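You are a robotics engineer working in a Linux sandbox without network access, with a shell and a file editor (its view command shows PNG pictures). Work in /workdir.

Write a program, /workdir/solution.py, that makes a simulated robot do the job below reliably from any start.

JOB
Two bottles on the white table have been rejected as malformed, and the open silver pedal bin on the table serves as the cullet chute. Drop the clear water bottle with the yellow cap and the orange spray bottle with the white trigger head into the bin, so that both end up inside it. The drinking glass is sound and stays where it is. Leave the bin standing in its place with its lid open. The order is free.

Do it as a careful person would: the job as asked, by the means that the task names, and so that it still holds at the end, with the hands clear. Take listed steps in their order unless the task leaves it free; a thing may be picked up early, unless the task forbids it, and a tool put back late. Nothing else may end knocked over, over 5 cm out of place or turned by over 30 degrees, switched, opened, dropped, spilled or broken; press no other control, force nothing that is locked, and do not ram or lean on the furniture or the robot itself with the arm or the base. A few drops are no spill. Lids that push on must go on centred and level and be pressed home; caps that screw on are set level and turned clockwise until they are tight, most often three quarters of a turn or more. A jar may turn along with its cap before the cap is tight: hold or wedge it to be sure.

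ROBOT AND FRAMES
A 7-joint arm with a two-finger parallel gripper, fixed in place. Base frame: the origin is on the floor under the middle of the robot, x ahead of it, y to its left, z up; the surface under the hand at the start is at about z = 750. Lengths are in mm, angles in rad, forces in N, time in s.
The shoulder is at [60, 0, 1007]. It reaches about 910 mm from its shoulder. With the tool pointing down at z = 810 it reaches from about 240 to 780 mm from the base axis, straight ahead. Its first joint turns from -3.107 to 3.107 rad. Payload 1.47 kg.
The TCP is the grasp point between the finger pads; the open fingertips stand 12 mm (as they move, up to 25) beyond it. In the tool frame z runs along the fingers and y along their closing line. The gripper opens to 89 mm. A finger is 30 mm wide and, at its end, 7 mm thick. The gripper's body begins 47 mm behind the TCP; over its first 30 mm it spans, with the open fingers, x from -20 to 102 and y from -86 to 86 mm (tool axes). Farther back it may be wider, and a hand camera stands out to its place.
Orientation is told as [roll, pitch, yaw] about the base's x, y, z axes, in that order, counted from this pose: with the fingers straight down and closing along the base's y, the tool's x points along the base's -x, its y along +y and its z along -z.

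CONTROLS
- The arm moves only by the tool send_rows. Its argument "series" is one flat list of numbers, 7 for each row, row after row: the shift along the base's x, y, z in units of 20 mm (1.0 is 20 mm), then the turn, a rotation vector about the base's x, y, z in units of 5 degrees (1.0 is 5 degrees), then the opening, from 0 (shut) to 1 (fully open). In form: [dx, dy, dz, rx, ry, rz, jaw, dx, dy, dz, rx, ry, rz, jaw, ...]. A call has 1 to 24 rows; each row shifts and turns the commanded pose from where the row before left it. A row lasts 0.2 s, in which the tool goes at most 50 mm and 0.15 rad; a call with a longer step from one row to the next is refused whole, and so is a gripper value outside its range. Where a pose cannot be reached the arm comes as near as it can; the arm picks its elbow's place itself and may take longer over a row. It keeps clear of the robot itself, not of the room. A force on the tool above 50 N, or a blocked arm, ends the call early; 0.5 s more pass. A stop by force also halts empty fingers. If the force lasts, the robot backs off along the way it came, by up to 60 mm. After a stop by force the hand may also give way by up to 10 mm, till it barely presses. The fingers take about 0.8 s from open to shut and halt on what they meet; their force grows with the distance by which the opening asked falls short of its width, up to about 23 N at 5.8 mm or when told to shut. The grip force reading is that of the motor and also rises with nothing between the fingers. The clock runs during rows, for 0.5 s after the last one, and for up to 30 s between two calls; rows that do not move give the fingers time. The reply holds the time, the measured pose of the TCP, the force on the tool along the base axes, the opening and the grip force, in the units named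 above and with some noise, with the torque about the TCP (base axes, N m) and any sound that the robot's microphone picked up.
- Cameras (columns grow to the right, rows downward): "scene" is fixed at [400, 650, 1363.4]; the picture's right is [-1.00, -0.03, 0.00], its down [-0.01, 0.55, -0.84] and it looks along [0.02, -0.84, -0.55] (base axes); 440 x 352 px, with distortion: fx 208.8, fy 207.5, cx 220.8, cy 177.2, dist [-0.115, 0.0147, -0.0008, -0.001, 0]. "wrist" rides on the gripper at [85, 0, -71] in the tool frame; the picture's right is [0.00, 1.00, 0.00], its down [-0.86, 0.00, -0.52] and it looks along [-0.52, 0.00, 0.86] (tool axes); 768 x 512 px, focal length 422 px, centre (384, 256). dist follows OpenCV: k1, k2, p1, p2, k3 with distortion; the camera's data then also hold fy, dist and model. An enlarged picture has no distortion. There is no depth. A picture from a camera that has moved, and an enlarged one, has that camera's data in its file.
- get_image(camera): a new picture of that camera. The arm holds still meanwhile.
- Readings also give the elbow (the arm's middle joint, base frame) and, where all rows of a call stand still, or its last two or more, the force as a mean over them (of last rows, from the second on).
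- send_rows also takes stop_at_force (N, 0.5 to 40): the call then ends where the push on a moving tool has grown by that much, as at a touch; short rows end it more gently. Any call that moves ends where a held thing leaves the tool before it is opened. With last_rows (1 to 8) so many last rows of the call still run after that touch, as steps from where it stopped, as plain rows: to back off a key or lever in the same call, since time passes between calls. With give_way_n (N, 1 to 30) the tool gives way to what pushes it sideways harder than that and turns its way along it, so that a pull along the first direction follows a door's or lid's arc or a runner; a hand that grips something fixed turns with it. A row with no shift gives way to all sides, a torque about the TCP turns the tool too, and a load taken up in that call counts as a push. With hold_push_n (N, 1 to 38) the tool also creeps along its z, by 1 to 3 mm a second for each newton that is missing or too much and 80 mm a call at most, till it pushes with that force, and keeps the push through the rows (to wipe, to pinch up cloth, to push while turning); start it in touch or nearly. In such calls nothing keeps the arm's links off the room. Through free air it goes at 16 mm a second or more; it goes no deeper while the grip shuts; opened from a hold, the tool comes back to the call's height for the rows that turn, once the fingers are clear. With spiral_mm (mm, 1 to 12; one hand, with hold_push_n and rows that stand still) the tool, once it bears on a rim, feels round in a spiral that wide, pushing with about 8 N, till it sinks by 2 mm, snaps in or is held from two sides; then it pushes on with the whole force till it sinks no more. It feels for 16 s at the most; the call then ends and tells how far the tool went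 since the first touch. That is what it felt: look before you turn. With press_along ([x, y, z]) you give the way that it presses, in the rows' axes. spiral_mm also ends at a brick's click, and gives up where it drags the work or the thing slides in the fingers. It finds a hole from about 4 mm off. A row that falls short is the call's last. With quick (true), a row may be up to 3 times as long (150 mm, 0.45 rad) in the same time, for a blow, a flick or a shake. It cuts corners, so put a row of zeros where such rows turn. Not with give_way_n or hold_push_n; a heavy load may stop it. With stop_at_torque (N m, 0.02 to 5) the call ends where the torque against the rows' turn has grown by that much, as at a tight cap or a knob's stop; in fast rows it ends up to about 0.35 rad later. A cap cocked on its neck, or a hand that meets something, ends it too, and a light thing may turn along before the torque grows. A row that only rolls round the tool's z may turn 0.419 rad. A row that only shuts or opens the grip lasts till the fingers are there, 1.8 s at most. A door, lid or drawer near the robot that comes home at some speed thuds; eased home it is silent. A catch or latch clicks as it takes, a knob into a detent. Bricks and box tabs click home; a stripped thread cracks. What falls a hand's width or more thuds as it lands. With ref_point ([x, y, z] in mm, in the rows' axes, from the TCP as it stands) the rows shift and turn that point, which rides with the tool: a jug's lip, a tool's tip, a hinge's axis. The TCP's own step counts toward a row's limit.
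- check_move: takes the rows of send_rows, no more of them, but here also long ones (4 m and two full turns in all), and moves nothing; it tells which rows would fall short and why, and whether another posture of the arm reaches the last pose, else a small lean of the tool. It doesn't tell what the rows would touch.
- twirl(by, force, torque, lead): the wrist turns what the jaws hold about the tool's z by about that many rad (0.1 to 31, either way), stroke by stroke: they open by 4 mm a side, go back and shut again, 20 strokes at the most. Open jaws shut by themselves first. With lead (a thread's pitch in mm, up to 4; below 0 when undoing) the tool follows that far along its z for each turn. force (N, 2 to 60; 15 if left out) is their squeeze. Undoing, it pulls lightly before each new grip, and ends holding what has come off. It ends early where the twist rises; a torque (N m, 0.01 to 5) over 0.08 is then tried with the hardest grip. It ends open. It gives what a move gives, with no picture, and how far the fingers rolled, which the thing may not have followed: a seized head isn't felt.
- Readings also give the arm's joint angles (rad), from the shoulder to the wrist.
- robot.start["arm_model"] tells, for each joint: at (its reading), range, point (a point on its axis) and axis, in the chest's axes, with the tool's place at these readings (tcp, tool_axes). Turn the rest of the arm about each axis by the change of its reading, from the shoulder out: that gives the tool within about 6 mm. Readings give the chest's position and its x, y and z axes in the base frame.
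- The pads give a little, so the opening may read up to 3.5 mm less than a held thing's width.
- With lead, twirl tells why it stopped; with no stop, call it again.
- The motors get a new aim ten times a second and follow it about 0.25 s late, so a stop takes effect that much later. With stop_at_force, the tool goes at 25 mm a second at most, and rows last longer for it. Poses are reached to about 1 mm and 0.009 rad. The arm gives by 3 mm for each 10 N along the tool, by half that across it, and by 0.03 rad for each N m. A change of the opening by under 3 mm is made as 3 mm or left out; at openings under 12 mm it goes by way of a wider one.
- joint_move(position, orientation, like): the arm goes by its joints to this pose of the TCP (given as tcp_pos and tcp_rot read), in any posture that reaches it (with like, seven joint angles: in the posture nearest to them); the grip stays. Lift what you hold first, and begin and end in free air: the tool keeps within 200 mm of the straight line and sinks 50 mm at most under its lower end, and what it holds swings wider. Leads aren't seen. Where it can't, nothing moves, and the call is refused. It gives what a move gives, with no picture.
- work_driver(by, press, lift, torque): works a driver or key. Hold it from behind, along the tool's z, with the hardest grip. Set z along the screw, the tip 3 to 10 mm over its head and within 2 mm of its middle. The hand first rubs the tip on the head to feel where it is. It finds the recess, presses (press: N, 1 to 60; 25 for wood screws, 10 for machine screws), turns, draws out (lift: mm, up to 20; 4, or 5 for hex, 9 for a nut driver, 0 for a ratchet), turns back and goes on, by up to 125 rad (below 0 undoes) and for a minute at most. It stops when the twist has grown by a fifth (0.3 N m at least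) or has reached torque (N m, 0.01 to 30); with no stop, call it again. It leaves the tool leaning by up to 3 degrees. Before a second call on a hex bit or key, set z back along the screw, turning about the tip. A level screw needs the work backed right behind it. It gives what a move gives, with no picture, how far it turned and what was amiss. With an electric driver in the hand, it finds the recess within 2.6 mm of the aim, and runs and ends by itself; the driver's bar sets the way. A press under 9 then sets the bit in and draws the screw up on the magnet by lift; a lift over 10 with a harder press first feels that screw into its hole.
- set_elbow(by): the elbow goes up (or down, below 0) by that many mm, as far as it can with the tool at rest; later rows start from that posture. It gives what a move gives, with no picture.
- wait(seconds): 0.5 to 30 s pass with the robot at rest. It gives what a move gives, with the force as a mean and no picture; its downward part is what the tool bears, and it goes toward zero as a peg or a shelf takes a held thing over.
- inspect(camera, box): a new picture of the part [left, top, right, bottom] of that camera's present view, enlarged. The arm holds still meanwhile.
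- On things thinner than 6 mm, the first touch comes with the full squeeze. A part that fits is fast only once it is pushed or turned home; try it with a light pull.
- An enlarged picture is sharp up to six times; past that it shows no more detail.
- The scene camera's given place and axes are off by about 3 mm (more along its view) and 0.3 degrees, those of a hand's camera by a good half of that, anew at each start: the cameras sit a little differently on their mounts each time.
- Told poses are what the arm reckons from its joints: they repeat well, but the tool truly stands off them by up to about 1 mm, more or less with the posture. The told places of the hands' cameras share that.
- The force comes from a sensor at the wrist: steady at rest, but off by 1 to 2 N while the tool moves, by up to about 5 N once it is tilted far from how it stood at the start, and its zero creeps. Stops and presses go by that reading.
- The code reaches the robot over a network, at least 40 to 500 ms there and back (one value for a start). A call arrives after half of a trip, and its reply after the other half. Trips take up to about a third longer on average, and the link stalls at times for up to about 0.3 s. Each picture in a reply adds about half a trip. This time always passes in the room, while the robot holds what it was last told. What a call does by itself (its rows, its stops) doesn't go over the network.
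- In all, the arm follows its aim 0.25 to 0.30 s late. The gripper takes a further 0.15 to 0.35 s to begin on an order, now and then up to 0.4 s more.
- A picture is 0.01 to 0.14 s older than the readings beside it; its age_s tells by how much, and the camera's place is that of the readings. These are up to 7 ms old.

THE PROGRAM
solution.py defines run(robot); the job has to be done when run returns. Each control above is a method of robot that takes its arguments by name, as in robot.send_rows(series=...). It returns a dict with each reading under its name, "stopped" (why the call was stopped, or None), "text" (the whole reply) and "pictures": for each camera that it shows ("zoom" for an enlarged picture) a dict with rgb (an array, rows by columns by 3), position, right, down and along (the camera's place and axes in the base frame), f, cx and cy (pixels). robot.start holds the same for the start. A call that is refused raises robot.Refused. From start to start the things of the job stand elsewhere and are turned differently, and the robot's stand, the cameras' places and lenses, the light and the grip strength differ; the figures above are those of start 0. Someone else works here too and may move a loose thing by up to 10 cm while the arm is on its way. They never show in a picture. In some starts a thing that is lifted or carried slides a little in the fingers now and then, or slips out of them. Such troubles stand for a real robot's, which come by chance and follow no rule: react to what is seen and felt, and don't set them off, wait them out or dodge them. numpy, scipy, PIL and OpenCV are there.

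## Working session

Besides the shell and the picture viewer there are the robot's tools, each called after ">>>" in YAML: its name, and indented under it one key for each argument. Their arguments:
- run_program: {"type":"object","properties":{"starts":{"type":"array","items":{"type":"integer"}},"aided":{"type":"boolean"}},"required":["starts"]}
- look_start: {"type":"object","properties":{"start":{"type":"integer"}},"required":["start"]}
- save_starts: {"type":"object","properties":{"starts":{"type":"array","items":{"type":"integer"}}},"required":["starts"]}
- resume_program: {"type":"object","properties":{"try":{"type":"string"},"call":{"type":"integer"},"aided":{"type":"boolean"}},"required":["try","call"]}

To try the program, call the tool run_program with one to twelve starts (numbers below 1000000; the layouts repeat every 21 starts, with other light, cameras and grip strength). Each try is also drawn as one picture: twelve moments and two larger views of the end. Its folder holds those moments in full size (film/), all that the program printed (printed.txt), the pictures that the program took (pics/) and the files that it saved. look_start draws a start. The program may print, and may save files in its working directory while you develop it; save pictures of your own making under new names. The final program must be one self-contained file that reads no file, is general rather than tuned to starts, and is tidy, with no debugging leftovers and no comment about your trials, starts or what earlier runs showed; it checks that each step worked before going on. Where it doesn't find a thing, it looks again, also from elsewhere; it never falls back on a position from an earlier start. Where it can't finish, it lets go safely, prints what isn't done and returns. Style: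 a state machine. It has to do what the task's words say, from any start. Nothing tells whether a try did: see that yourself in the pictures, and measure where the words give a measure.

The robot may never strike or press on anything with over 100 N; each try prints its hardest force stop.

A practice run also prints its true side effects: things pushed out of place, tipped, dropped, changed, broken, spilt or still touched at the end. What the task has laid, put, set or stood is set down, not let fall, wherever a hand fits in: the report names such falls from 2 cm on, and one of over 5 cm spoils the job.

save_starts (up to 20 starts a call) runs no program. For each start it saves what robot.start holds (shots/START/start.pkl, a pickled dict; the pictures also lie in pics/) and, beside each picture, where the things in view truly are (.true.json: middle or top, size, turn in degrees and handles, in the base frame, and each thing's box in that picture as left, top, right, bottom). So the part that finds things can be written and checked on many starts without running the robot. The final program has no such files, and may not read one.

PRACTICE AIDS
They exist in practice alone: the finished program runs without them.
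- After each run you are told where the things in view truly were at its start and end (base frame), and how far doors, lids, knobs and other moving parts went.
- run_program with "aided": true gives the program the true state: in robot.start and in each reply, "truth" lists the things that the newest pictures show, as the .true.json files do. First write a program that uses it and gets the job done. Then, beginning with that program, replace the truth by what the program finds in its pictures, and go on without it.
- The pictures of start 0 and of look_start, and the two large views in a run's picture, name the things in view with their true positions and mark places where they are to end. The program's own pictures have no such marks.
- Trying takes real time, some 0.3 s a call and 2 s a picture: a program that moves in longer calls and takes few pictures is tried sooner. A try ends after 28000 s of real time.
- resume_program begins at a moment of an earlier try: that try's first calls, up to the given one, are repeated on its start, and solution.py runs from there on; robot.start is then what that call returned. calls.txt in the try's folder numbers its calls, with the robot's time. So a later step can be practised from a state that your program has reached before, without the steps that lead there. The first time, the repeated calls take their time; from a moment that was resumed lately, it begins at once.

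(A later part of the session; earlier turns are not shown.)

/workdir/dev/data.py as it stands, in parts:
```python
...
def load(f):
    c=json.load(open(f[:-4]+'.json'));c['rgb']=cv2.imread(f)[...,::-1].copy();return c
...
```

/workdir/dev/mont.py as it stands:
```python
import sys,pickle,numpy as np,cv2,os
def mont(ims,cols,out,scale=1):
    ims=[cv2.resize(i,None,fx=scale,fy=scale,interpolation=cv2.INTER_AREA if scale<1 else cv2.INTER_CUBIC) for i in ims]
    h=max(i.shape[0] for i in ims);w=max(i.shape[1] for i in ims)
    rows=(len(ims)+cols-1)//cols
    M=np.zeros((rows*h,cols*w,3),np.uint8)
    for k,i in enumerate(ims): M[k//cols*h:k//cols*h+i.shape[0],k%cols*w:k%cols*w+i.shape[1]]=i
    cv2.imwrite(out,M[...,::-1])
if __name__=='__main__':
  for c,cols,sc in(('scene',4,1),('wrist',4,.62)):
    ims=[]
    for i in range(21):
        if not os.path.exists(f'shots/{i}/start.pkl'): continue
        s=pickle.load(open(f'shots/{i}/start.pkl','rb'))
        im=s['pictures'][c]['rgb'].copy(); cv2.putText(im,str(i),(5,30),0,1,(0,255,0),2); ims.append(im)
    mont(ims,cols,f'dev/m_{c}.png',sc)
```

```bash
cd /workdir/dev; cat p3.py tr.py
```

```text
# --------------------------------------------------------------------- robot

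class Blocked(Exception):
    """A move was refused or stopped, or no way was found for it."""


class Slipped(Exception):
    """The held bottle has left the fingers."""


class Driver:
    """Moves the arm, watches the grip and takes the pictures."""
    JOINT_STEP = 0.6    # longer joint moves may end in another posture

    def __init__(self, robot):
        self.robot, self.reading, self.arm = robot, robot.start, Arm(robot.start)
        self.hold = None
        self.trail = []
        self.white, self.offset = None, 0.0

    @property
    def posture(self):
        return np.array(self.reading["joint angles"])

    @property
    def point(self):
        return np.array(self.reading["tcp_pos"])

    @property
    def axes(self):
        return Rotation.from_euler("xyz", self.reading["tcp_rot"]).as_matrix() @ TOOL_DOWN

    @property
    def width(self):
        return self.reading["grip_width"]

    def call(self, control, **arguments):
        """Runs a control and tells whether it ran to its end."""
        try:
            self.reading = control(**arguments)
        except self.robot.Refused as refusal:
            raise Blocked(f"refused: {refusal}") from refusal
        if self.hold and self.width < 10:
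            raise Slipped
        return not self.reading["stopped"]

    def follow(self, route):
        for start, end in zip(route, route[1:]):
            steps = int(np.ceil(np.abs(end - start).max() / self.JOINT_STEP))
            for posture in np.linspace(start, end, steps + 1)[1:]:
                self.trail.append(self.posture)
                (point,), (axes,) = self.arm.tool(posture)
                angles = Rotation.from_matrix(axes @ TOOL_DOWN).as_euler("xyz")
                if not self.call(self.robot.joint_move, position=point.tolist(),
                                 orientation=angles.tolist(), like=posture.tolist()):
                    raise Blocked(self.reading["stopped"])

    def travel(self, space, goal):
        route, _ = plan_route(space, self.posture, goal)
        if route is None:
            raise Blocked("there is no free way")
        self.follow(route)

    def slide(self, point, opening, axes=None, touch=None):
        """Goes straight to a pose, or until a touch of that many N; tells whether it got there."""
        shift = point - self.point
        turn = np.zeros(3) if axes is None else Rotation.from_matrix(axes @ self.axes.T).as_rotvec()
        rows = min(int(max(length(shift) / 22, length(turn) / 0.1)) + 1, 24)
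        row = np.r_[shift / 20 / rows, np.degrees(turn) / 5 / rows, opening / Arm.FULL_OPENING]
        guard = {"stop_at_force": touch} if touch else {}
        return self.call(self.robot.send_rows, series=row.tolist() * rows, **guard)

    def set_jaws(self, opening):
        self.call(self.robot.send_rows, series=[0.0] * 6 + [opening / Arm.FULL_OPENING])

    def let_go(self, opening=Arm.FULL_OPENING):
        self.hold = None
        self.set_jaws(opening)

    def wait(self, seconds):
        self.call(self.robot.wait, seconds=seconds)

    def shoot(self):
        """A picture, with the fingers that hide a part of it."""
        finger = np.vstack([block((-17, 17), (-2, 9), (15 + 13 * bool(self.hold),)),
                            block((-17, 17), (-2, 22), (-35,))]) + [0, self.width / 2, 0]
        fingers = [finger * [1, side, 1] @ self.axes.T + self.point for side in (1, -1)]
        return self.robot.get_image(camera="wrist")["pictures"]["wrist"], fingers

    def look(self):
        picture, fingers = self.shoot()
        return View(picture, self.white, fingers, self.offset)

    def look_from(self, space, postures):
        """Views from these postures. The first few also calibrate the camera."""
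        shots = []
        for posture in postures:
            self.travel(space, posture)
            shots.append(self.shoot())
        if self.white is None and shots:
            pictures = [picture for picture, _ in shots]
            self.white = white_of(pictures)
            told = (pictures[-1]["position"] - self.point) @ self.axes[:, 1]
            self.offset = np.clip(camera_offset(pictures) - told, -5, 5)
        return [View(picture, self.white, fingers, self.offset) for picture, fingers in shots]


# ----------------------------------------------------------------------- job

class State(Enum):
    RISE = auto()
    SURVEY = auto()
    CHOOSE = auto()
    AIM = auto()
    GRIP = auto()
    CARRY = auto()
    LOWER = auto()
    SET_BACK = auto()
    WITHDRAW = auto()
    CHECK = auto()
    PARK = auto()
    END = auto()


class Job:
    """Each state is a method of the same name, which returns the next state."""
    # Sweeps over the table: the camera's radius and height over the shoulder, the radius
    # that it looks at, and the directions. The later ones are for when a thing is missing.
    SWEEPS = ((290, 580, 520, np.linspace(-0.95, 0.95, 5)),
              (440, 520, 680, np.linspace(-1.3, 1.3, 8)),
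              (250, 540, 380, np.linspace(-1.7, 1.7, 8)))
    MOST_SETBACKS = 14

    def __init__(self, robot):
        self.driver = Driver(robot)
        self.arm = self.driver.arm
        self.undone = {WATER: "it was not found", SPRAY: "it was not found"}
        self.bin, self.glass, self.bottles = None, NO_BALLS, {}
        self.contents = NO_BALLS
        self.plan = self.released = None
        self.setbacks = 0

    def run(self):
        state = State.RISE
        while state is not State.END:
            try:
                state = getattr(self, state.name.lower())()
            except Slipped:
                self.driver.hold = None
                state = self.setback("it slipped out of the fingers", State.WITHDRAW)
            except Blocked as reason:
                state = self.after_block(state, reason)
        for kind, reason in self.undone.items():
            print(f"Not done: the {kind.name} was not seen inside the bin; {reason}.")
        if not self.undone:
            print("Done: both bottles are in the bin.")

    def setback(self, reason, state):
        print(f"Setback with the {self.plan.bottle.kind.name}: {reason}.")
        self.undone[self.plan.bottle.kind] = reason
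        self.setbacks += 1
        return state

    def after_block(self, state, reason):
        print(f"Blocked in {state.name}: {reason}")
        self.setbacks += 3
        if state is State.PARK or self.setbacks > 2 * self.MOST_SETBACKS:
            return State.END
        if self.driver.hold:
            return State.SET_BACK
        return State.SURVEY

    def space(self, without=None):
        """The room for the arm. Only for a fallen bottle does it go lower than the glass's top."""
        things = [bottle.balls for kind, bottle in self.bottles.items() if kind is not without]
        low = not all(bottle.standing for bottle in self.bottles.values())
        return Space(self.arm, self.bin, np.vstack([self.glass if low else NO_BALLS, *things]),
                     floor=TABLE_Z + (0 if low else GLASS_HEIGHT))

    def look_at(self, target, eyes, count):
        space = self.space()
        return self.driver.look_from(
            space, plan_views(space, self.driver.posture, target, eyes, count))

    def lookouts(self, radius, height, reach, directions):
        postures, shoulder = [self.driver.posture], self.arm.shoulder
        for direction in directions:
            target = np.r_[shoulder[:2], TABLE_Z + 100] + reach * heading(direction)
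            eyes = [shoulder + r * heading(direction) + z * UP
                    for r in (radius, radius + 40) for z in (height, height - 30)]
            postures += plan_views(self.space(), postures[-1], target, eyes, 1)
        return postures[1:]

    def locate(self, kind, views):
        """Finds a bottle; a fallen one gets a closer look, as it may lie in any way."""
        bottle = find_bottle(kind, views, self.bin)
        if bottle and not bottle.standing:
            eyes = bottle.middle + rings((130, 380), (230, 400), (330, 380), count=10)
            views = views + self.look_at(bottle.middle, eyes, 3)
            bottle = find_bottle(kind, views, self.bin)
        glass = find_glass(views)
        self.glass = self.glass if glass is None else glass
        return bottle

    def rise(self):
        """Draws the hand in and up, above anything that stands on the table."""
        direction = np.clip(self.arm.azimuth(self.driver.point), -0.8, 0.8)
        self.driver.slide(self.arm.shoulder + 170 * heading(direction) + 372 * UP, Arm.FULL_OPENING)
        return State.SURVEY

    def survey(self):
        if not self.undone or self.setbacks > self.MOST_SETBACKS:
            return State.PARK
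        earlier, found = [], {}
        for *sweep, directions in self.SWEEPS:
            order = -1 if self.arm.azimuth(self.driver.point) > 0 else 1
            latest = self.driver.look_from(self.space(), self.lookouts(*sweep, directions[::order]))
            views, earlier = earlier + latest, latest
            self.bin = find_bin(views) or self.bin
            if self.bin:
                found = {kind: found.get(kind) or self.locate(kind, views) for kind in self.undone}
                if all(found.values()):
                    break
        self.bottles = {kind: bottle for kind, bottle in found.items() if bottle}
        if not self.bin:
            self.undone = dict.fromkeys(self.undone, "the bin was not found")
        return State.CHOOSE

    def choose(self):
        """The water bottle goes first where it can: if knocked, it would roll away."""
        for kind, bottle in self.bottles.items():
            self.plan = plan_bottle(self.space(without=kind), bottle, self.contents)
            if self.plan:
                return State.AIM
            self.undone[kind] = "the arm has no safe way to take it"
        return State.PARK

    def aim(self):
        """Comes up to the bottle, sees that it is still there, and corrects the grasp."""
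        bottle, pick = self.plan.bottle, self.plan.pick
        views = []
        for posture in (pick.hover, pick.before):
            views += self.driver.look_from(self.space(), [posture])
            if bottle_moved(views[-1], bottle, self.bin) or bin_moved(views[-1], self.bin):
                return self.setback("things were no longer where they had been seen", State.SURVEY)
        self.plan.bottle = fitted(bottle, windows_on(bottle, views, self.bin))
        pick.grasp = carried_along(pick.grasp, bottle, self.plan.bottle)
        return State.GRIP

    def back_off(self):
        grasp = self.plan.pick.grasp
        self.driver.let_go()
        self.driver.slide(self.driver.point - STANDOFF * grasp.axes[:, 2], Arm.FULL_OPENING)

    def grip(self):
        driver, grasp = self.driver, self.plan.pick.grasp
        driver.slide(grasp.point - (STANDOFF - 10) * grasp.axes[:, 2], Arm.FULL_OPENING, grasp.axes)
        if not driver.slide(grasp.point, Arm.FULL_OPENING, grasp.axes, touch=7):
            trouble = "the fingers met something on their way"
        elif bottle_moved(driver.look(), self.plan.bottle, self.bin):
            trouble = "it was not between the fingers"
        else:
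            driver.set_jaws(0)
            if abs(driver.width - grasp.hold.width) < 7:
                driver.hold, driver.trail = grasp.hold, []
                return State.CARRY
            trouble = "the fingers did not close on it as they should"
        self.back_off()
        return self.setback(trouble, State.SURVEY)

    def carry(self):
        driver = self.driver
        if not driver.slide(self.plan.pick.grasp.point + LIFT * UP, 0):
            raise Blocked(driver.reading["stopped"])
        for leg in zip(self.plan.route, self.plan.route[1:]):
            if abs(driver.width - driver.hold.width) > 12:
                return self.setback("it slid too far in the fingers", State.SET_BACK)
            driver.follow(leg)
        if bin_moved(driver.look(), self.bin):
            return self.setback("the bin was no longer where it had been seen", State.SET_BACK)
        return State.LOWER

    def lower(self):
        """Lowers the bottle until it touches down or the hand can go no deeper, and lets go."""
        driver, hold = self.driver, self.driver.hold
        (point,), (axes,) = self.arm.tool(self.plan.drop.way[-1])
        arrived = driver.slide(point, 0, axes, touch=4)
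        balls = moved_balls(hold.balls, driver.point, axes)
        if not arrived and (balls[:, 2] - balls[:, 3]).min() > self.bin.mouth[2] - 25:
            driver.trail.append(self.plan.drop.way[0])
            return self.setback("it met something at the bin's rim", State.SET_BACK)
        driver.let_go(hold.release_opening)
        self.undone[self.plan.bottle.kind] = "it was let go in the bin"
        return State.WITHDRAW

    def set_back(self):
        """Takes the bottle back the way it came and sets it down."""
        driver, grasp = self.driver, self.plan.pick.grasp
        way_back, driver.trail = [driver.posture, *driver.trail[::-1]], []
        driver.follow(way_back)
        driver.slide(grasp.point - 2 * UP, 0, grasp.axes, touch=4)
        self.back_off()
        return State.SURVEY

    def withdraw(self):
        """Lets the bottle come to rest, and draws the empty hand out of the bin if it is in it."""
        driver = self.driver
        driver.wait(1.5)
        offset = driver.point - self.bin.mouth
        if length(offset[:2]) < Bin.OUTER and offset[2] < 75:
            driver.slide(driver.point + (75 - offset[2]) * UP, driver.width)
        driver.let_go()
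        return State.CHECK

    def check(self):
        """Looks into the bin for the bottle, and notes the room that it takes up."""
        kind = self.plan.bottle.kind
        eyes = self.bin.mouth + rings((45, 200), (45, 260), (60, 340), count=8)
        views = self.look_at(self.bin.foot + 120 * UP, eyes, 2)
        if not seen_inside(kind, views, self.bin):
            return State.SURVEY
        top = find_top(kind, views, self.bin)
        if top is not None:
            self.contents = balls_in_bin(kind, top, self.bin)
            if top[2] > self.bin.mouth[2]:
                print(f"The {kind.name} is in the bin, but its top stands above the rim.")
        del self.undone[kind], self.bottles[kind]
        return State.CHOOSE if len(self.bottles) == len(self.undone) else State.SURVEY

    def park(self):
        direction = np.clip(self.arm.azimuth(self.driver.point), -0.5, 0.9)
        for posture in self.lookouts(*self.SWEEPS[0][:3], [direction]):
            self.driver.travel(self.space(), posture)
        return State.END


def run(robot):
    Job(robot).run()

# ---- development tracing
import pickle,time
np.set_printoptions(precision=1,suppress=True,linewidth=200)
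class Spy:
    def __init__(s,robot): s.r=robot;s.log=[('start',{k:v for k,v in robot.start.items() if k!='pictures'})];s.start=robot.start;s.Refused=robot.Refused;s.phase=''
    def __getattr__(s,n):
        def f(**kw):
            r=getattr(s.r,n)(**kw);s.log.append((kw['camera']+':'+s.phase if n=='get_image' else n+'@'+s.phase,{k:v for k,v in r.items() if k!='pictures'}));return r
        return f
def run(robot):
    spy=Spy(robot);job=Job(spy);notes=open('notes.txt','w')
    def wrap(name):
        f=getattr(job,name)
        def g():
            spy.phase=name;t=time.process_time();DBG.clear()
            try: return f()
            finally:
                d=job.driver;x=''
                if name=='survey' and job.bin: x=(job.bin.foot,round(np.degrees(job.bin.hinge)-90),[(k.name,b.at([8.3*(k is SPRAY),0,112 if k is SPRAY else 106]),np.degrees(np.arccos(np.clip(b.axes[2],-1,1)))) for k,b in job.bottles.items()],job.glass[:,:2].mean(0) if len(job.glass) else None)
                if name=='choose' and job.plan: g_=job.plan.pick.grasp;x=(job.plan.bottle.kind.name,g_.point,np.degrees(np.arccos(-g_.axes[2,2])).round(),g_.hold.width,round(job.plan.pick.cost,1),len(job.plan.route),len(job.plan.drop.way))
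                print(name,len(spy.log)-1,d.reading['clock'],'cpu',round(time.process_time()-t,1),d.point,d.width,x,DBG,file=notes,flush=True)
        setattr(job,name,g)
    for st in State:
        if st is not State.END: wrap(st.name.lower())
    HOOK(job)
    try: job.run()
    finally: pickle.dump(spy.log,open('log.pkl','wb'))
def HOOK(job): pass
```

```bash
cd /workdir; sed -n 355,402p dev/p1.py; ls runs | tail -8; cat runs/010_start29/notes.txt | cut -c1-260; sed -n 170,182p runs/010_start29/calls.txt | cut -c1-400
```

```text
SWIVELS = (0.0, -0.9, 0.9)


@dataclass(eq=False)
class Hold:
    """How a bottle sits in the shut hand."""
    balls: np.ndarray   # in the tool frame
    width: float
    lean: float         # the tool's lean at which the bottle's axis is vertical
    hanging: bool       # held by its top, so that it has to stay vertical

    @property
    def up(self):
        return tool_axes(0, self.lean)[2]

    @property
    def release_opening(self):
        return min(self.width + 36, Arm.FULL_OPENING)


@dataclass(eq=False)
class Grasp:
    point: np.ndarray
    axes: np.ndarray
    hold: Hold
    cost: float


@dataclass(eq=False)
class Space:
    """What the arm, with its load, has to keep clear of."""
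    arm: Arm
    bin: Bin = None
    things: np.ndarray = field(default_factory=NO_BALLS.copy)
    opening: float = Arm.FULL_OPENING
    hold: Hold = None
    floor: float = TABLE_Z + GLASS_HEIGHT
    into_bin: bool = False

    def clearance(self, postures):
        postures = np.atleast_2d(postures)
        return np.concatenate([self.least_room(postures[i:i + 1500])
                               for i in range(0, max(len(postures), 1), 1500)])

    def least_room(self, postures):
        load = self.hold.balls if self.hold else NO_BALLS
        centres, radii = self.arm.balls(
            postures, np.vstack([self.arm.hand_balls(self.opening), load]))
008_start40
009_start17
009_start19
009_start29
010_start0
010_start17
010_start19
010_start29
rise 1 1.9 cpu 0.0 [ 193.3  105.7 1379.2] 88.8  {}
survey 15 17.4 cpu 4.3 [ 240.7 -254.1 1447.9] 88.8 (array([ 473.4, -150.3,  750. ]), -88, [('water bottle', array([467.1, 324.2, 856. ]), array([90., 90.,  0.])), ('spray bottle', array([533.6, 611.4, 862. ]), array([90., 90.,  0.]))], array([697.5, 550. ])) {
choose 15 17.4 cpu 5.3 [ 240.7 -254.1 1447.9] 88.8 ('water bottle', array([467.1, 324.2, 957. ]), np.float64(30.0), 31, np.float64(1.9), 4, 8) {}
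aim 20 32.0 cpu 0.3 [ 440.8  297.6 1021.5] 88.8  {}
grip 24 39.3 cpu 0.1 [466.8 324.3 957.1] 30.8  {}
carry 29 47.2 cpu 0.1 [ 411.9 -147.9 1345.6] 30.8  {}
lower 31 59.2 cpu 0.0 [ 410.9 -152.1 1136.2] 66.8  {}
withdraw 34 64.2 cpu 0.0 [ 410.3 -152.  1170.4] 88.8  {}
check 39 69.2 cpu 0.3 [ 468.2  -90.1 1336.9] 88.8  {'a': [1471, 748]}
choose 39 69.2 cpu 2.2 [ 468.2  -90.1 1336.9] 88.8 ('spray bottle', array([531. , 602.5, 962. ]), np.float64(60.0), 24, np.float64(6.3), 6, 7) {}
aim 46 81.3 cpu 0.4 [543.1 538.3 998.8] 88.8  {}
grip 50 89.3 cpu 0.1 [529.4 601.9 961.8] 24.0  {}
carry 51 91.0 cpu 0.0 [ 529.7  602.7 1056.5] 0.0  {}
withdraw 53 95.2 cpu 0.0 [ 529.7  602.7 1056.4] 88.8  {}
check 59 105.0 cpu 1.2 [ 433.2  -75.6 1332.2] 88.8  {'a': [12, 10]}
survey 69 114.4 cpu 3.6 [ 219.8  223.4 1477.5] 88.8 (array([ 473.8, -150.1,  750. ]), -88, [('spray bottle', array([531.1, 611.5, 862. ]), array([90., 90.,  0.]))], array([697.5, 550. ])) {'b': ([0.91], 2.93), 'g': np.float32(2.3506544)}
choose 69 114.4 cpu 2.3 [ 219.8  223.4 1477.5] 88.8 ('spray bottle', array([531.5, 609.4, 962. ]), np.float64(45.0), 24, np.float64(3.7), 5, 7) {}
aim 75 129.1 cpu 1.0 [ 540.   557.1 1014.6] 88.8  {}
grip 79 137.4 cpu 0.1 [531.3 607.9 961.6] 24.0  {}
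carry 80 138.9 cpu 0.0 [ 530.6  608.1 1050.9] 0.0  {}
withdraw 82 143.2 cpu 0.0 [ 530.6  608.1 1051.1] 88.8  {}
check 88 152.8 cpu 1.1 [ 433.4  -75.9 1332.6] 88.8  {'a': [8, 8]}
survey 98 163.8 cpu 3.9 [ 219.6  223.4 1476.6] 88.8 (array([ 474.6, -150.7,  750. ]), -88, [('spray bottle', array([527.6, 612.4, 862. ]), array([90., 90.,  0.]))], array([697.5, 550. ])) {'b': ([0.91], 2.92), 'g': np.float32(2.2950373)}
choose 98 163.8 cpu 3.3 [ 219.6  223.4 1476.6] 88.8 ('spray bottle', array([527.9, 610.3, 962. ]), np.float64(45.0), 24, np.float64(3.3), 5, 7) {}
aim 104 180.5 cpu 1.2 [ 533.8  558.8 1017.8] 88.8  {}
grip 108 189.0 cpu 0.1 [527.1 608.6 962. ] 24.0  {}
carry 109 190.4 cpu 0.0 [ 527.1  608.4 1051.7] 0.0  {}
withdraw 111 194.7 cpu 0.0 [ 527.3  608.4 1051.9] 88.8  {}
check 117 203.8 cpu 0.9 [ 433.8  -76.3 1332.9] 88.8  {'a': [11, 10]}
survey 127 214.9 cpu 3.6 [ 219.7  224.3 1477.2] 88.8 (array([ 474.4, -150.7,  750. ]), -88, [('spray bottle', array([523.8, 611.8, 862. ]), array([90., 90.,  0.]))], array([697.5, 550. ])) {'b': ([0.91], 2.92), 'g': np.float32(2.3432899)}
choose 127 214.9 cpu 2.7 [ 219.7  224.3 1477.2] 88.8 ('spray bottle', array([524.1, 609.7, 962. ]), np.float64(45.0), 24, np.float64(3.2), 5, 7) {}
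aim 133 229.0 cpu 1.0 [ 530.3  557.5 1017.6] 88.8  {}
grip 137 237.2 cpu 0.1 [524.4 608.  961.8] 24.0  {}
carry 140 242.4 cpu 0.0 [ 441.6  447.7 1343.8] 0.0  {}
withdraw 142 246.6 cpu 0.0 [ 441.7  447.8 1343.3] 88.8  {}
check 147 253.4 cpu 0.2 [ 434.   -76.3 1333.4] 88.8  {'a': [7, 17]}
survey 166 287.6 cpu 22.9 [ 135.7  580.9 1067.9] 88.8 (array([ 476.8, -151.4,  750. ]), -88, [('spray bottle', array([468. , 626.6, 798.4]), array([ 2.1, 87.9, 90. ]))], array([697.5, 550. ])) {'b': ([0.48, 0.89], 5.19), 'g': np.float32(2.6460865)}
choose 166 287.6 cpu 7.8 [ 135.7  580.9 1067.9] 88.8 ('spray bottle', array([456.9, 579.9, 802.1]), np.float64(30.0), 52, np.float64(9.7), 4, 5) {}
aim 174 318.5 cpu 0.3 [445.5 544.1 867.1] 88.8  {}
grip 178 326.7 cpu 0.0 [447.7 541.9 869.2] 88.8  {}
survey 201 362.5 cpu 21.6 [ 541.6  290.3 1063.9] 88.8 (array([ 475.2, -150.2,  750. ]), -88, [('spray bottle', array([468.2, 627.2, 799.4]), array([ 1.9, 88.1, 89.7]))], array([697.5, 550. ])) {'b': ([0.49, 0.88], 5.16), 'g': np.float32(3.5027237)}
choose 201 362.5 cpu 7.5 [ 541.6  290.3 1063.9] 88.8 ('spray bottle', array([457.3, 580.5, 802.8]), np.float64(30.0), 52, np.float64(9.9), 4, 5) {}
aim 209 393.1 cpu 0.4 [446.8 544.4 867.5] 88.8  {}
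grip 213 400.9 cpu 0.1 [459.9 581.3 805.6] 50.4  {}
carry 214 402.9 cpu 0.0 [458.4 579.3 927.6] 10.0  {}
set_back 215 406.8 cpu 0.0 [458.8 579.6 858.3] 0.0  {}
withdraw 217 411.2 cpu 0.0 [459.2 580.1 858.5] 88.8  {}
check 224 421.4 cpu 0.3 [ 428.6 -192.7 1336.2] 88.8  {'a': [10, 12]}
survey 244 456.0 cpu 20.7 [ 139.9  577.8 1070.1] 88.8 (array([ 474.7, -150.1,  750. ]), -88, [('spray bottle', array([474.8, 624.9, 799.5]), array([ 2.2, 87.9, 90.6]))], array([697.5, 550. ])) {'b': ([0.49, 0.88], 5.34), 'g': np.float32(2.6909294)}
choose 244 456.0 cpu 6.2 [ 139.9  577.8 1070.1] 88.8 ('spray bottle', array([464.7, 578. , 803.7]), np.float64(15.0), 52, np.float64(9.8), 4, 5) {}
aim 252 482.4 cpu 0.3 [457.8 560.2 876.8] 88.8  {}
grip 256 490.3 cpu 0.1 [466.4 578.3 804.2] 50.4  {}
carry 258 493.9 cpu 0.0 [ 459.7  449.2 1126.7] 19.6  {}
set_back 259 495.5 cpu 0.0 [465.2 577.2 933. ] 0.0  {}
withdraw 261 499.7 cpu 0.0 [465.5 577.2 932.6] 88.4  {}
check 268 509.4 cpu 0.3 [ 428.3 -192.1 1336.2] 88.4  {'a': [11, 12]}
survey 288 541.4 cpu 21.2 [ 267.7  631.9 1046.2] 88.4 (array([ 474.2, -150.2,  750. ]), -88, [('spray bottle', array([563.8, 465.1, 772.5]), array([ 90.3, 173.4,  96.6]))], array([697.5, 550. ])) {'b': ([0.36, 0.88], 5.98), 'g': np.float32(2.6738813)}
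choose 288 541.4 cpu 6.0 [ 267.7  631.9 1046.2] 88.4 ('spray bottle', array([556.1, 417.6, 780.1]), np.float64(8.0), 82, np.float64(10.0), 4, 5) {}
aim 294 567.6 cpu 0.4 [556.7 407.2 854.3] 88.4  {}
grip 298 575.0 cpu 0.1 [557.6 416.9 778.3] 80.0  {}
carry 299 577.4 cpu 0.0 [557.8 419.1 910. ] 29.2  {}
set_back 300 582.1 cpu 0.0 [558.1 418.9 823.4] 0.0  {}
withdraw 302 586.3 cpu 0.0 [557.2 418.8 823. ] 88.8  {}
check 310 597.9 cpu 1.9 [ 426.  -192.3 1336.7] 88.8  {'a': [5, 10]}
survey 310 597.9 cpu 0.0 [ 426.  -192.3 1336.7] 88.8 (array([ 474.2, -150.2,  750. ]), -88, [('spray bottle', array([563.8, 465.1, 772.5]), array([ 90.3, 173.4,  96.6]))], array([697.5, 550. ])) {}
park 311 600.5 cpu 0.0 [ 335.8 -145.4 1477.1] 88.8  {}
170 315.2 s joint_move
171 316.8 s joint_move
172 317.0 s get_image
173 318.5 s joint_move
174 318.8 s get_image
175 320.2 s send_rows
176 324.0 s send_rows
177 325.0 s send_rows
178 326.7 s send_rows
179 329.8 s joint_move
180 332.1 s joint_move
181 333.6 s joint_move
182 335.3 s joint_move
```

```bash
cd /workdir; cat runs/010_start29/printed.txt | cut -c1-250; python3 - <<'E'
import pickle,numpy as np
L=pickle.load(open('runs/010_start29/log.pkl','rb'))
for i in [23,24,25,26,49,50,51,79,80,108,109,137,138,139,140,173,175,176,177,178,210,211,213,214,256,257,258,298,299]:
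    n,r=L[i]
    if 'tcp_pos' in r: print(i,n,r.get('clock'),r['tcp_pos'],r['force'],r['wrist_torque'],r['grip_width'],r['finger_force'],r['stopped'])
print(L[51][1]['text'])
print(L[176][1]['text'])
print(L[214][1]['text'])
E
```

```text
Setback with the spray bottle: it slipped out of the fingers.
Setback with the spray bottle: it slipped out of the fingers.
Setback with the spray bottle: it slipped out of the fingers.
Setback with the spray bottle: it slipped out of the fingers.
Setback with the spray bottle: the fingers met something on their way.
Blocked in CARRY: stopped in row 6: the held thing left the tool; the commanded pose is now the measured one
Setback with the spray bottle: it slipped out of the fingers.
Blocked in CARRY: the held thing left the tool; the commanded pose is now the measured one
Setback with the spray bottle: it slipped out of the fingers.
Blocked in CARRY: stopped in row 6: the held thing left the tool; the commanded pose is now the measured one
Setback with the spray bottle: it slipped out of the fingers.
Not done: the spray bottle was not seen inside the bin; it slipped out of the fingers.
24 send_rows@grip 39.3 [466.8, 324.3, 957.1] [0.9, -1.3, 0.2] [0.04, 0.03, 0.04] 30.8 28.1 None
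25 send_rows@carry 41.3 [465.6, 324.5, 1085.8] [0.6, -1.0, -5.4] [0.09, 0.09, 0.07] 30.8 27.8 None
26 joint_move@carry 42.8 [447.7, 272.4, 1224.7] [0.6, -1.1, -4.8] [0.11, 0.11, 0.08] 30.8 27.9 None
50 send_rows@grip 89.3 [529.4, 601.9, 961.8] [-0.3, -0.9, 1.3] [-0.16, 0.22, 0.12] 24.0 27.6 None
51 send_rows@carry 91.0 [529.7, 602.7, 1056.5] [0.8, -0.3, 1.2] [-0.14, 0.03, 0.1] 0.0 22.2 stopped in row 5: the held thing left the tool; the commanded pose is now the measured one
79 send_rows@grip 137.4 [531.3, 607.9, 961.6] [1.2, -0.4, 1.1] [-0.1, 0.06, 0.06] 24.0 27.7 None
80 send_rows@carry 138.9 [530.6, 608.1, 1050.9] [0.8, -0.3, 0.7] [-0.06, 0.07, 0.07] 0.0 22.7 stopped in row 5: the held thing left the tool; the commanded pose is now the measured one
108 send_rows@grip 189.0 [527.1, 608.6, 962.0] [1.4, -0.4, 1.6] [-0.09, 0.07, 0.08] 24.0 27.7 None
109 send_rows@carry 190.4 [527.1, 608.4, 1051.7] [0.8, -0.4, 1.4] [-0.1, 0.07, 0.07] 0.0 22.6 stopped in row 5: the held thing left the tool; the commanded pose is now the measured one
137 send_rows@grip 237.2 [524.4, 608.0, 961.8] [1.6, -0.3, 1.4] [-0.14, 0.04, 0.08] 24.0 27.9 None
138 send_rows@carry 239.4 [523.5, 608.6, 1091.0] [1.1, -0.1, -4.0] [-0.18, 0.07, 0.12] 24.0 28.1 None
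139 joint_move@carry 240.7 [496.6, 537.0, 1227.6] [1.4, -0.4, -4.3] [-0.07, 0.15, 0.13] 24.0 27.7 None
140 joint_move@carry 242.4 [441.6, 447.7, 1343.8] [1.3, -0.6, 0.7] [-0.05, 0.14, 0.14] 0.0 21.1 the held thing left the tool; the commanded pose is now the measured one
173 joint_move@aim 318.5 [445.5, 544.1, 867.1] [0.7, -0.3, 1.0] [-0.03, 0.09, 0.04] 88.8 0.1 None
175 send_rows@grip 320.2 [449.7, 547.7, 859.0] [0.4, -0.3, 1.0] [-0.05, 0.07, 0.03] 88.8 0.0 None
176 send_rows@grip 324.0 [458.4, 578.4, 805.4] [0.7, 0.4, 1.4] [-0.09, 0.11, 0.04] 88.8 0.1 stopped in row 3: the force on the tool changed by as much as was asked; the commanded pose now lies on the row's line, as far along as the tool got
177 send_rows@grip 325.0 [458.6, 578.2, 805.4] [0.5, -0.1, 3.0] [-0.16, 0.1, 0.02] 88.8 0.0 None
178 send_rows@grip 326.7 [447.7, 541.9, 869.2] [0.9, -0.3, 1.1] [-0.06, 0.12, 0.05] 88.8 0.1 None
210 send_rows@grip 394.8 [450.3, 548.8, 859.4] [1.0, -0.2, 1.3] [-0.09, 0.14, 0.06] 88.8 0.1 None
211 send_rows@grip 398.2 [460.3, 581.2, 805.7] [0.4, -1.1, 5.6] [-0.28, 0.14, 0.02] 88.8 0.0 None
213 send_rows@grip 400.9 [459.9, 581.3, 805.6] [1.0, -0.4, 4.5] [0.19, 0.08, 0.22] 50.4 27.7 None
214 send_rows@carry 402.9 [458.4, 579.3, 927.6] [0.9, -0.3, 1.0] [-0.06, 0.11, 0.06] 10.0 2.2 stopped in row 6: the held thing left the tool; the commanded pose is now the measured one
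256 send_rows@grip 490.3 [466.4, 578.3, 804.2] [0.3, 0.1, 1.4] [-0.15, 0.17, -0.07] 50.4 27.9 None
257 send_rows@carry 492.2 [465.3, 578.1, 932.7] [0.8, 0.3, -4.3] [-0.18, 0.14, 0.0] 50.4 27.9 None
258 joint_move@carry 493.9 [459.7, 449.2, 1126.7] [0.5, -0.3, 0.5] [0.01, 0.07, 0.02] 19.6 1.7 the held thing left the tool; the commanded pose is now the measured one
298 send_rows@grip 575.0 [557.6, 416.9, 778.3] [0.3, 0.6, 1.0] [-0.11, 0.02, 0.0] 80.0 28.3 None
299 send_rows@carry 577.4 [557.8, 419.1, 910.0] [0.4, 0.4, 0.6] [-0.07, 0.05, 0.0] 29.2 0.0 stopped in row 6: the held thing left the tool; the commanded pose is now the measured one
clock: 91.0
tcp_pos: [529.7, 602.7, 1056.5]
tcp_rot: [0.007, 1.045, -1.395]
force: [0.8, -0.3, 1.2]
wrist_torque: [-0.14, 0.03, 0.1]
grip_width: 0.0
finger_force: 22.2
joint angles: [0.51, 0.689, 0.351, 1.211, 0.892, 0.84, -1.501]
elbow: [247.1, 125.1, 1202.0]
joints allow a turn about the tool's z of: [4.538, -2.269]
chest position: [-0.0, 0.0, 1007.0]
chest axes: [[1.0, 0.0, 0.0], [0.0, 1.0, -0.0001], [0.0, 0.0001, 1.0]]
stopped in row 5: the held thing left the tool; the commanded pose is now the measured one
clock: 324.0
tcp_pos: [458.4, 578.4, 805.4]
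tcp_rot: [-0.044, -0.522, 1.37]
force: [0.7, 0.4, 1.4]
wrist_torque: [-0.09, 0.11, 0.04]
grip_width: 88.8
finger_force: 0.1
joint angles: [0.766, 0.74, 0.22, 1.686, 0.187, 0.244, 2.505]
elbow: [221.9, 171.0, 1189.0]
joints allow a turn about the tool's z of: [1.047, -6.283]
chest position: [-0.0, -0.1, 1007.0]
chest axes: [[1.0, 0.0, 0.0], [0.0, 1.0, 0.0], [0.0, 0.0, 1.0]]
stopped in row 3: the force on the tool changed by as much as was asked; the commanded pose now lies on the row's line, as far along as the tool got
clock: 402.9
tcp_pos: [458.4, 579.3, 927.6]
tcp_rot: [-0.042, -0.527, 1.365]
force: [0.9, -0.3, 1.0]
wrist_torque: [-0.06, 0.11, 0.06]
grip_width: 10.0
finger_force: 2.2
joint angles: [0.792, 0.529, 0.178, 1.641, 0.194, 0.487, 2.56]
elbow: [189.0, 144.2, 1233.9]
joints allow a turn about the tool's z of: [0.698, -6.283]
chest position: [-0.0, -0.1, 1007.0]
chest axes: [[1.0, 0.0, 0.0], [0.0, 1.0, 0.0], [0.0, 0.0, 1.0]]
stopped in row 6: the held thing left the tool; the commanded pose is now the measured one
```

```bash
cd /workdir; ls runs/010_start29 runs/010_start29/pics | head -80; cat dev/data.py | head -50; cat dev/mm.py
```

```text
runs/010_start29:
calls.txt
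film
film.png
log.pkl
notes.txt
pics
printed.txt
solution.py

runs/010_start29/pics:
000_scene.json
000_scene.png
000_wrist.json
000_wrist.png
008_wrist.json
008_wrist.png
011_wrist.json
011_wrist.png
013_wrist.json
013_wrist.png
016_wrist.json
016_wrist.png
018_wrist.json
018_wrist.png
022_wrist.json
022_wrist.png
024_wrist.json
024_wrist.png
028_wrist.json
028_wrist.png
035_wrist.json
035_wrist.png
044_wrist.json
044_wrist.png
048_wrist.json
048_wrist.png
055_wrist.json
055_wrist.png
057_wrist.json
057_wrist.png
061_wrist.json
061_wrist.png
071_wrist.json
071_wrist.png
073_wrist.json
073_wrist.png
076_wrist.json
076_wrist.png
078_wrist.json
078_wrist.png
080_wrist.json
080_wrist.png
082_wrist.json
082_wrist.png
085_wrist.json
085_wrist.png
090_wrist.json
090_wrist.png
092_wrist.json
092_wrist.png
096_wrist.json
096_wrist.png
106_wrist.json
106_wrist.png
108_wrist.json
108_wrist.png
111_wrist.json
111_wrist.png
113_wrist.json
113_wrist.png
115_wrist.json
115_wrist.png
117_wrist.json
117_wrist.png
119_wrist.json
119_wrist.png
125_wrist.json
125_wrist.png
127_wrist.json
import pickle,glob,json,cv2,numpy as np,os
def load(f):
    c=json.load(open(f[:-4]+'.json'));c['rgb']=cv2.imread(f)[...,::-1].copy();return c
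def shots(run):
    """list of dict(cam,phase,file,truth(all known),seen,reply)"""
    L=pickle.load(open(run+'/log.pkl','rb'));F=sorted(f for f in glob.glob(run+'/pics/*.png') if not os.path.basename(f).startswith('000'))
    T={};out=[];k=0;last=L[0][1]
    for w,r in L:
        for t in r.get('truth',[]): T[t['name']]=t
        if 'tcp_pos' in r: last=r
        if w=='start':
            for c in('scene','wrist'): out.append(dict(cam=c,phase='start',file=f'{run}/pics/000_{c}.png',truth=dict(T),reply=r))
        if ':' in w:
            c,p=w.split(':');assert c in F[k]
            out.append(dict(cam=c,phase=p,file=F[k],truth=dict(T),seen=[t['name'] for t in r.get('truth',[])],reply=last));k+=1
    return out
RUNS=sorted(glob.glob('/workdir/runs/00[678]_*'))
import sys,cv2;sys.path.insert(0,'dev')
from mont import mont
out,cols,sc=sys.argv[1],int(sys.argv[2]),float(sys.argv[3])
ims=[]
for f in sys.argv[4:]:
    im=cv2.imread(f)[...,::-1].copy(); cv2.putText(im,'/'.join(f.split('/')[-3::2]),(5,20),0,.55,(0,255,0),1); ims.append(im)
mont(ims,cols,out,sc)
```

```bash
cd /workdir; for r in runs/009_*; do echo == $r; cut -c1-200 $r/printed.txt | head -60; done; ls runs | tr '\n' ' '
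```

```text
== runs/009_start17
STOP lift stopped in row 6: the held thing left the tool; the commanded pose is now the measured one [660.6, 420.1, 1061.2] [-0.7, -0.6, 0.8]
LOST lift 1.6000000000000014 [660.6, 420.1, 1061.2]
[('water bottle', [500.0, 184.0, 856.0], 0), ('pedal bin', [524.0, -31.0, 922.0], 0), ('small spray bottle', [662.0, 421.0, 862.0], 0), ('pedal bin lid', [496.0, -176.0, 1224.0], None), ('lid', [500.0
== runs/009_start19
STOP lift stopped in row 5: the held thing left the tool; the commanded pose is now the measured one [656.3, -189.4, 1035.2] [2.7, 0.0, 1.9]
LOST lift 1.4000000000000057 [656.3, -189.4, 1035.2]
[('water bottle', [260.0, -603.0, 880.0], 0), ('pedal bin', [322.0, -600.0, 922.0], 0), ('small spray bottle', [661.0, -189.0, 862.0], 0), ('pedal bin lid', [367.0, -458.0, 1224.0], None), ('small spr
STOP carry the held thing left the tool; the commanded pose is now the measured one [654.4, -189.1, 1077.6] [2.5, -0.3, 2.5]
LOST carry 6.199999999999989 [654.4, -189.1, 1077.6]
[('water bottle', [260.0, -603.0, 880.0], 0), ('pedal bin', [322.0, -600.0, 922.0], 0), ('small spray bottle', [665.0, -190.0, 862.0], 0), ('pedal bin lid', [367.0, -458.0, 1224.0], None), ('small spr
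STOP lift stopped in row 6: the held thing left the tool; the commanded pose is now the measured one [657.7, -188.9, 1057.6] [2.6, 0.1, 1.9]
LOST lift 1.6000000000000227 [657.7, -188.9, 1057.6]
[('water bottle', [260.0, -603.0, 880.0], 0), ('pedal bin', [322.0, -600.0, 922.0], 0), ('small spray bottle', [660.0, -195.0, 862.0], 0), ('pedal bin lid', [367.0, -458.0, 1224.0], None), ('small spr
== runs/009_start29
STOP carry the held thing left the tool; the commanded pose is now the measured one [507.0, 476.9, 1285.2] [0.7, -0.6, 0.6]
HEARD carry thud
LOST carry 7.6000000000000085 [507.0, 476.9, 1285.2]
[('water bottle', [414.0, -152.0, 880.0], 0), ('pedal bin', [476.0, -152.0, 922.0], 0), ('small spray bottle', [716.0, 387.0, 772.0], 95), ('lid', [414.0, -152.0, 984.0], 0), ('pedal bin lid', [624.0,
003_start2 004_start0 005_start0 006_start0 006_start19 006_start2 006_start8 007_start10 007_start11 007_start3 007_start4 007_start5 007_start6 007_start7 007_start9 008_start12 008_start13 008_start14 008_start15 008_start16 008_start17 008_start18 008_start20 008_start23 008_start25 008_start29 008_start40 009_start17 009_start19 009_start29 010_start0 010_start17 010_start19 010_start29 
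```

```bash
cd /workdir; python3 - <<'E'
import pickle,glob,numpy as np
for f in sorted(glob.glob('runs/*/log.pkl')):
    L=pickle.load(open(f,'rb'))
    out=[];hold=None
    for n,r in L:
        if 'tcp_pos' not in r: continue
        w,ff=r['grip_width'],r['finger_force']
        h=w>10 and ff>12
        if h and hold is None: hold=[r['clock'],w,ff,r['tcp_pos'][2],[w]]
        elif h: hold[4].append(w)
        elif hold is not None:
            out.append(f"w{hold[1]:.0f}f{hold[2]:.0f} t{r['clock']-hold[0]:.1f}"+(f" OUT dz{r['tcp_pos'][2]-hold[3]:.0f}" if (r['stopped'] and 'left' in r['stopped']) or w<10 else '')+(f" ~{min(hold[4])}-{max(hold[4])}" if np.ptp(hold[4])>.5 else ''));hold=None
    print(f[5:-8],' | '.join(out))
E
```

```text
Traceback (most recent call last):
  File "<stdin>", line 5, in <module>
ValueError: too many values to unpack (expected 2)
```

```bash
cd /workdir; cat > dev/holds.py <<'E'
import pickle,glob,numpy as np,sys
for f in sorted(glob.glob(f'runs/{sys.argv[1]}*/log.pkl')):
    L=pickle.load(open(f,'rb'))
    out=[];hold=None
    if len(L[0])!=2: continue
    for n,r in L:
        if 'tcp_pos' not in r: continue
        w,ff=r['grip_width'],r['finger_force']
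        h=w>10 and ff>12
        if h and hold is None: hold=[r['clock'],w,ff,r['tcp_pos'][2],[w],np.degrees(r['tcp_rot'][1])]
        elif h: hold[4].append(w)
        elif hold is not None:
            out.append(f"w{hold[1]:.0f}f{hold[2]:.0f} l{hold[5]:.0f} t{r['clock']-hold[0]:.1f}"+(f" OUT dz{r['tcp_pos'][2]-hold[3]:.0f}" if (r['stopped'] and 'left' in r['stopped']) or w<10 else '')+(f" ~{min(hold[4])}-{max(hold[4])}" if np.ptp(hold[4])>.5 else ''));hold=None
    print(f[5:-8],' | '.join(out))
E
python3 dev/holds.py 0
```

```text
006_start0 w24f22 l30 t26.6 | w31f23 l15 t22.0
006_start19 w30f25 l45 t25.2 | w24f25 l60 t7.3 OUT dz237
006_start2 w24f28 l30 t17.7 | w31f28 l30 t13.9
006_start8 w31f28 l30 t19.2 | w24f28 l60 t21.3
007_start10 w24f28 l45 t24.7 | w31f28 l30 t22.2
007_start11 w31f28 l45 t30.5 | w24f28 l60 t35.8
007_start3 w31f22 l30 t26.9 | w24f22 l45 t29.6
007_start4 w31f28 l30 t21.3 | w24f28 l45 t20.6
007_start5 w24f20 l30 t26.0 | w31f19 l30 t18.3
007_start6 w31f28 l30 t19.7 | w24f28 l45 t23.2
007_start7 w24f28 l30 t32.1 | w31f28 l30 t19.9
007_start9 w31f20 l30 t34.8 | w24f20 l45 t24.6
008_start12 w24f28 l30 t25.7 | w31f28 l30 t16.4
008_start13 w31f27 l30 t21.4 | w24f27 l30 t18.9
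008_start14 w24f25 l30 t22.2 | w31f26 l30 t18.8
008_start15 w31f21 l30 t25.2 | w24f20 l45 t24.6
008_start16 w24f28 l30 t31.1 | w31f28 l45 t29.1
008_start17 w24f24 l30 t1.8 OUT dz121 | w31f23 l30 t18.0
008_start18 w31f28 l45 t23.5 | w24f28 l60 t19.6
008_start20 w24f28 l30 t32.6 | w31f28 l45 t28.5
008_start23 w24f26 l30 t19.5 | w31f26 l45 t15.9
008_start25 w31f26 l30 t25.0 | w24f26 l45 t21.7
008_start29 w31f28 l30 t21.4 | w24f28 l45 t2.0 OUT dz114 | w24f28 l45 t6.7 OUT dz276
008_start40 w30f22 l45 t26.7 | w24f22 l60 t30.1
009_start17 w33f24 l30 t1.6 OUT dz119 | w33f24 l30 t24.6 | w31f24 l30 t17.5
009_start19 w30f25 l45 t23.0 | w32f25 l60 t1.4 OUT dz86 | w32f25 l60 t6.2 OUT dz129 ~31.8-32.5 | w32f25 l60 t1.6 OUT dz107 | w32f25 l60 t30.3 ~24.1-31.8
009_start29 w31f28 l30 t21.5 | w34f28 l45 t7.6 OUT dz338 ~32.0-33.6
010_start0 w31f23 l15 t18.8 | w24f22 l30 t17.4
010_start17 w31f23 l30 t15.9 | w24f24 l45 t1.8 OUT dz102 | w24f24 l45 t18.6
010_start19 w31f25 l45 t23.6 | w24f25 l60 t1.5 OUT dz94 | w24f25 l60 t24.6
010_start29 w31f28 l30 t19.9 | w24f28 l60 t1.7 OUT dz95 | w24f28 l45 t1.5 OUT dz89 | w24f28 l45 t1.4 OUT dz90 | w24f28 l45 t5.2 OUT dz382 | w50f28 l-30 t2.0 OUT dz122 | w50f28 l-14 t3.6 OUT dz322 | w80f28 l-8 t2.4 OUT dz132
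```

```bash
cd /workdir; cat dev/truth.py; sed -n 345,356p dev/p1.py; ls dev; cat dev/t2.py | head -30; python3 -c "
import json;print(json.dumps(json.load(open('shots/8/pics/000_scene.true.json')))[:1800])"
```

```text
import json,pickle,numpy as np
def things(i):
    D={}
    for c in('scene','wrist'):
        for t in json.load(open(f'/workdir/shots/{i}/pics/000_{c}.true.json'))['things']: D[t['name']]=t
    return D
def start(i): return pickle.load(open(f'/workdir/shots/{i}/start.pkl','rb'))
        return np.concatenate(centres, 1), np.r_[self.LINK_BALLS[:, 4], tool_balls[:, 3]]


# ------------------------------------------------------------------ planning

NO_BALLS = np.zeros((0, 4))
MARGIN = 14.0       # the least room that a plan leaves to anything
COMFORT = 50.0      # the room that it leaves where it can
STANDOFF = 75.0     # the straight last stretch to a grasp
LIFT = 130.0        # the straight first stretch with a bottle, to above the glass
SWIVELS = (0.0, -0.9, 0.9)

a.png
aided.py
b.png
c1.py
cam.py
data.py
holds.py
k0.py
k1.py
kin.py
m_scene.png
m_wrist.png
mm.py
mont.py
p1.py
p1_old.py
p2.py
p3.py
r1.py
r2.py
r3.py
r4.py
slides.py
t1.py
t2.py
tab.py
tr.py
truth.py
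v1.py
v2.py
v3.py
v4.py
v5.py
v6.py
v7.py
v8.py
vis.py
import sys;sys.path.insert(0,'/workdir')
from solution import *
from truth import start
class R: start=start(0)
j=Job(R)
for *sw,d in j.SWEEPS:
    t=time.time();L=j.lookouts(*sw,d);print(len(d),len(L),time.time()-t)
    for q in L: print(np.round(q,2).tolist(),j.arm.tool(q)[0][0],j.space().clearance(q))
    print([ (len(w) if w is not None else None,round(c,1)) for w,c in (plan_route(j.space(),a,b) for a,b in zip(L,L[1:]))])
{"time_s": 0.0, "things": [{"name": "water bottle", "centre": [469.0, 324.0, 856.0], "size": [64.0, 64.0, 213.0], "yaw": 41.0, "tilt": 0, "foot_top_z": [750.0, 963.0], "box": [192, 228, 216, 285]}, {"name": "pedal bin", "centre": [476.0, -152.0, 922.0], "size": [250.0, 250.0, 345.0], "yaw": -89.0, "tilt": 0, "foot_top_z": [750.0, 1095.0], "box": [280, 127, 372, 248]}, {"name": "small spray bottle", "centre": [536.0, 609.0, 862.0], "size": [99.0, 52.0, 225.0], "yaw": 130.0, "tilt": 0, "foot_top_z": [750.0, 975.0], "box": [64, 229, 119, 313]}, {"name": "pedal bin lid", "centre": [624.0, -149.0, 1224.0], "handles": [[621.0, -149.0, 1360.0]], "moves": "turns", "axis": [-0.02, 1.0, 0.0], "pivot": [601.0, -150.0, 1099.0], "now": 94.0, "shut_open": [0.0, 94.0], "box": [277, 50, 331, 133]}]}
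```

```bash
cd /workdir; cat dev/t1.py; cat dev/slides.py; cat dev/tab.py | head -30; ls runs/010_start29/pics | grep png | sed -n 14,24p
```

```text
import sys,time;sys.path.insert(0,'dev')
from p1 import *
from truth import *
np.set_printoptions(precision=2,suppress=True,linewidth=200)
def mk(T):
    b=T['pedal bin'];pail=Bin(np.r_[b['centre'][:2],750.],np.radians(b['yaw']+90))
    w=Bottle(WATER,np.r_[T['water bottle']['centre'][:2],750.],np.eye(3))
    s=T['small spray bottle'];a=np.radians(s['yaw']+180)
    return pail,w,Bottle(SPRAY,np.r_[s['centre'][:2],750.]-8.3*heading(a),about_z(a))
if __name__=='__main__':
  for i in map(int,sys.argv[1:]):
    arm=Arm(start(i));pail,w,s=mk(things(i))
    for b,o in((w,s),(s,w)):
        t=time.time();sp=Space(arm,pail,o.balls);p=plan_pick(sp,b,NO_BALLS);t1=time.time()-t
        if p is None: print(i,b.kind.name,'NONE',len(plan_picks(sp,b)));continue
        h=p.grasp.hold;c,route,d=plan_carry(sp,h,p.lifted,plan_drops(sp,h,NO_BALLS))
        dense=np.vstack([np.linspace(a,b_,20) for a,b_ in zip(route,route[1:])])
        print(i,b.kind.name[:5],f'lean {np.degrees(h.lean):.0f} gc {p.grasp.cost:.1f} cost {p.cost:.1f} carry {c:.1f} n{len(route)} room {replace(sp,hold=h,opening=h.width).clearance(dense[10:]).min():.0f} depth {30*len(d.way)-30} t {t1:.0f}',p.before,d.way[-1],flush=True)
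import pickle,glob,sys,numpy as np
for f in sorted(glob.glob(sys.argv[1]+'/log.pkl')):
    L=pickle.load(open(f,'rb'));name=None;out=''
    for w,r in L:
        if 'clock' not in r: continue
        T={t['name']:t for t in r.get('truth',[])}
        if w=='shut': name='water bottle' if r['grip_width']>27 else 'small spray bottle';z0=None;out+=' | '+name[:5];last=0;t0=r['clock']
        if w=='open':name=None
        if name and name in T:
            z=T[name]['centre'][2]-r['tcp_pos'][2]
            if z0 is None:z0=z
            if abs(z-z0-last)>2.5: last=z-z0;out+=f" {w}@{r['clock']-t0:.0f}s dz{last:.0f} tilt{T[name]['tilt']} w{r['grip_width']} z{r['tcp_pos'][2]:.0f}"
    if 'dz' in out: print(f,out)
import pickle,json,glob,os,numpy as np
ids=sorted(int(os.path.basename(d)) for d in glob.glob('shots/*') if os.path.exists(d+'/start.pkl'))
seen=set()
for i in sorted(ids,key=lambda i:(i%21,i)):
    s=pickle.load(open(f'shots/{i}/start.pkl','rb'))
    T={}
    for c in('scene','wrist'):
        for t in json.load(open(f'shots/{i}/pics/000_{c}.true.json'))['things']: T[t['name']]=t
    print(i,np.round(s['tcp_pos']),s['tcp_rot'][2],s['chest position'][2],s['pictures']['scene']['position'].round(),s['joint angles'] if i<21 else '')
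    o=''
    for n,t in sorted(T.items()):
        if n not in seen: seen.add(n); print('NEW',t)
        if n=='lid': continue
        o+=f"  {n[:5]}{n[-3:]} {[int(x) for x in t.get('centre',[])]} {t.get('yaw')}"
    print(o)
055_wrist.png
057_wrist.png
061_wrist.png
071_wrist.png
073_wrist.png
076_wrist.png
078_wrist.png
080_wrist.png
082_wrist.png
085_wrist.png
090_wrist.png
```

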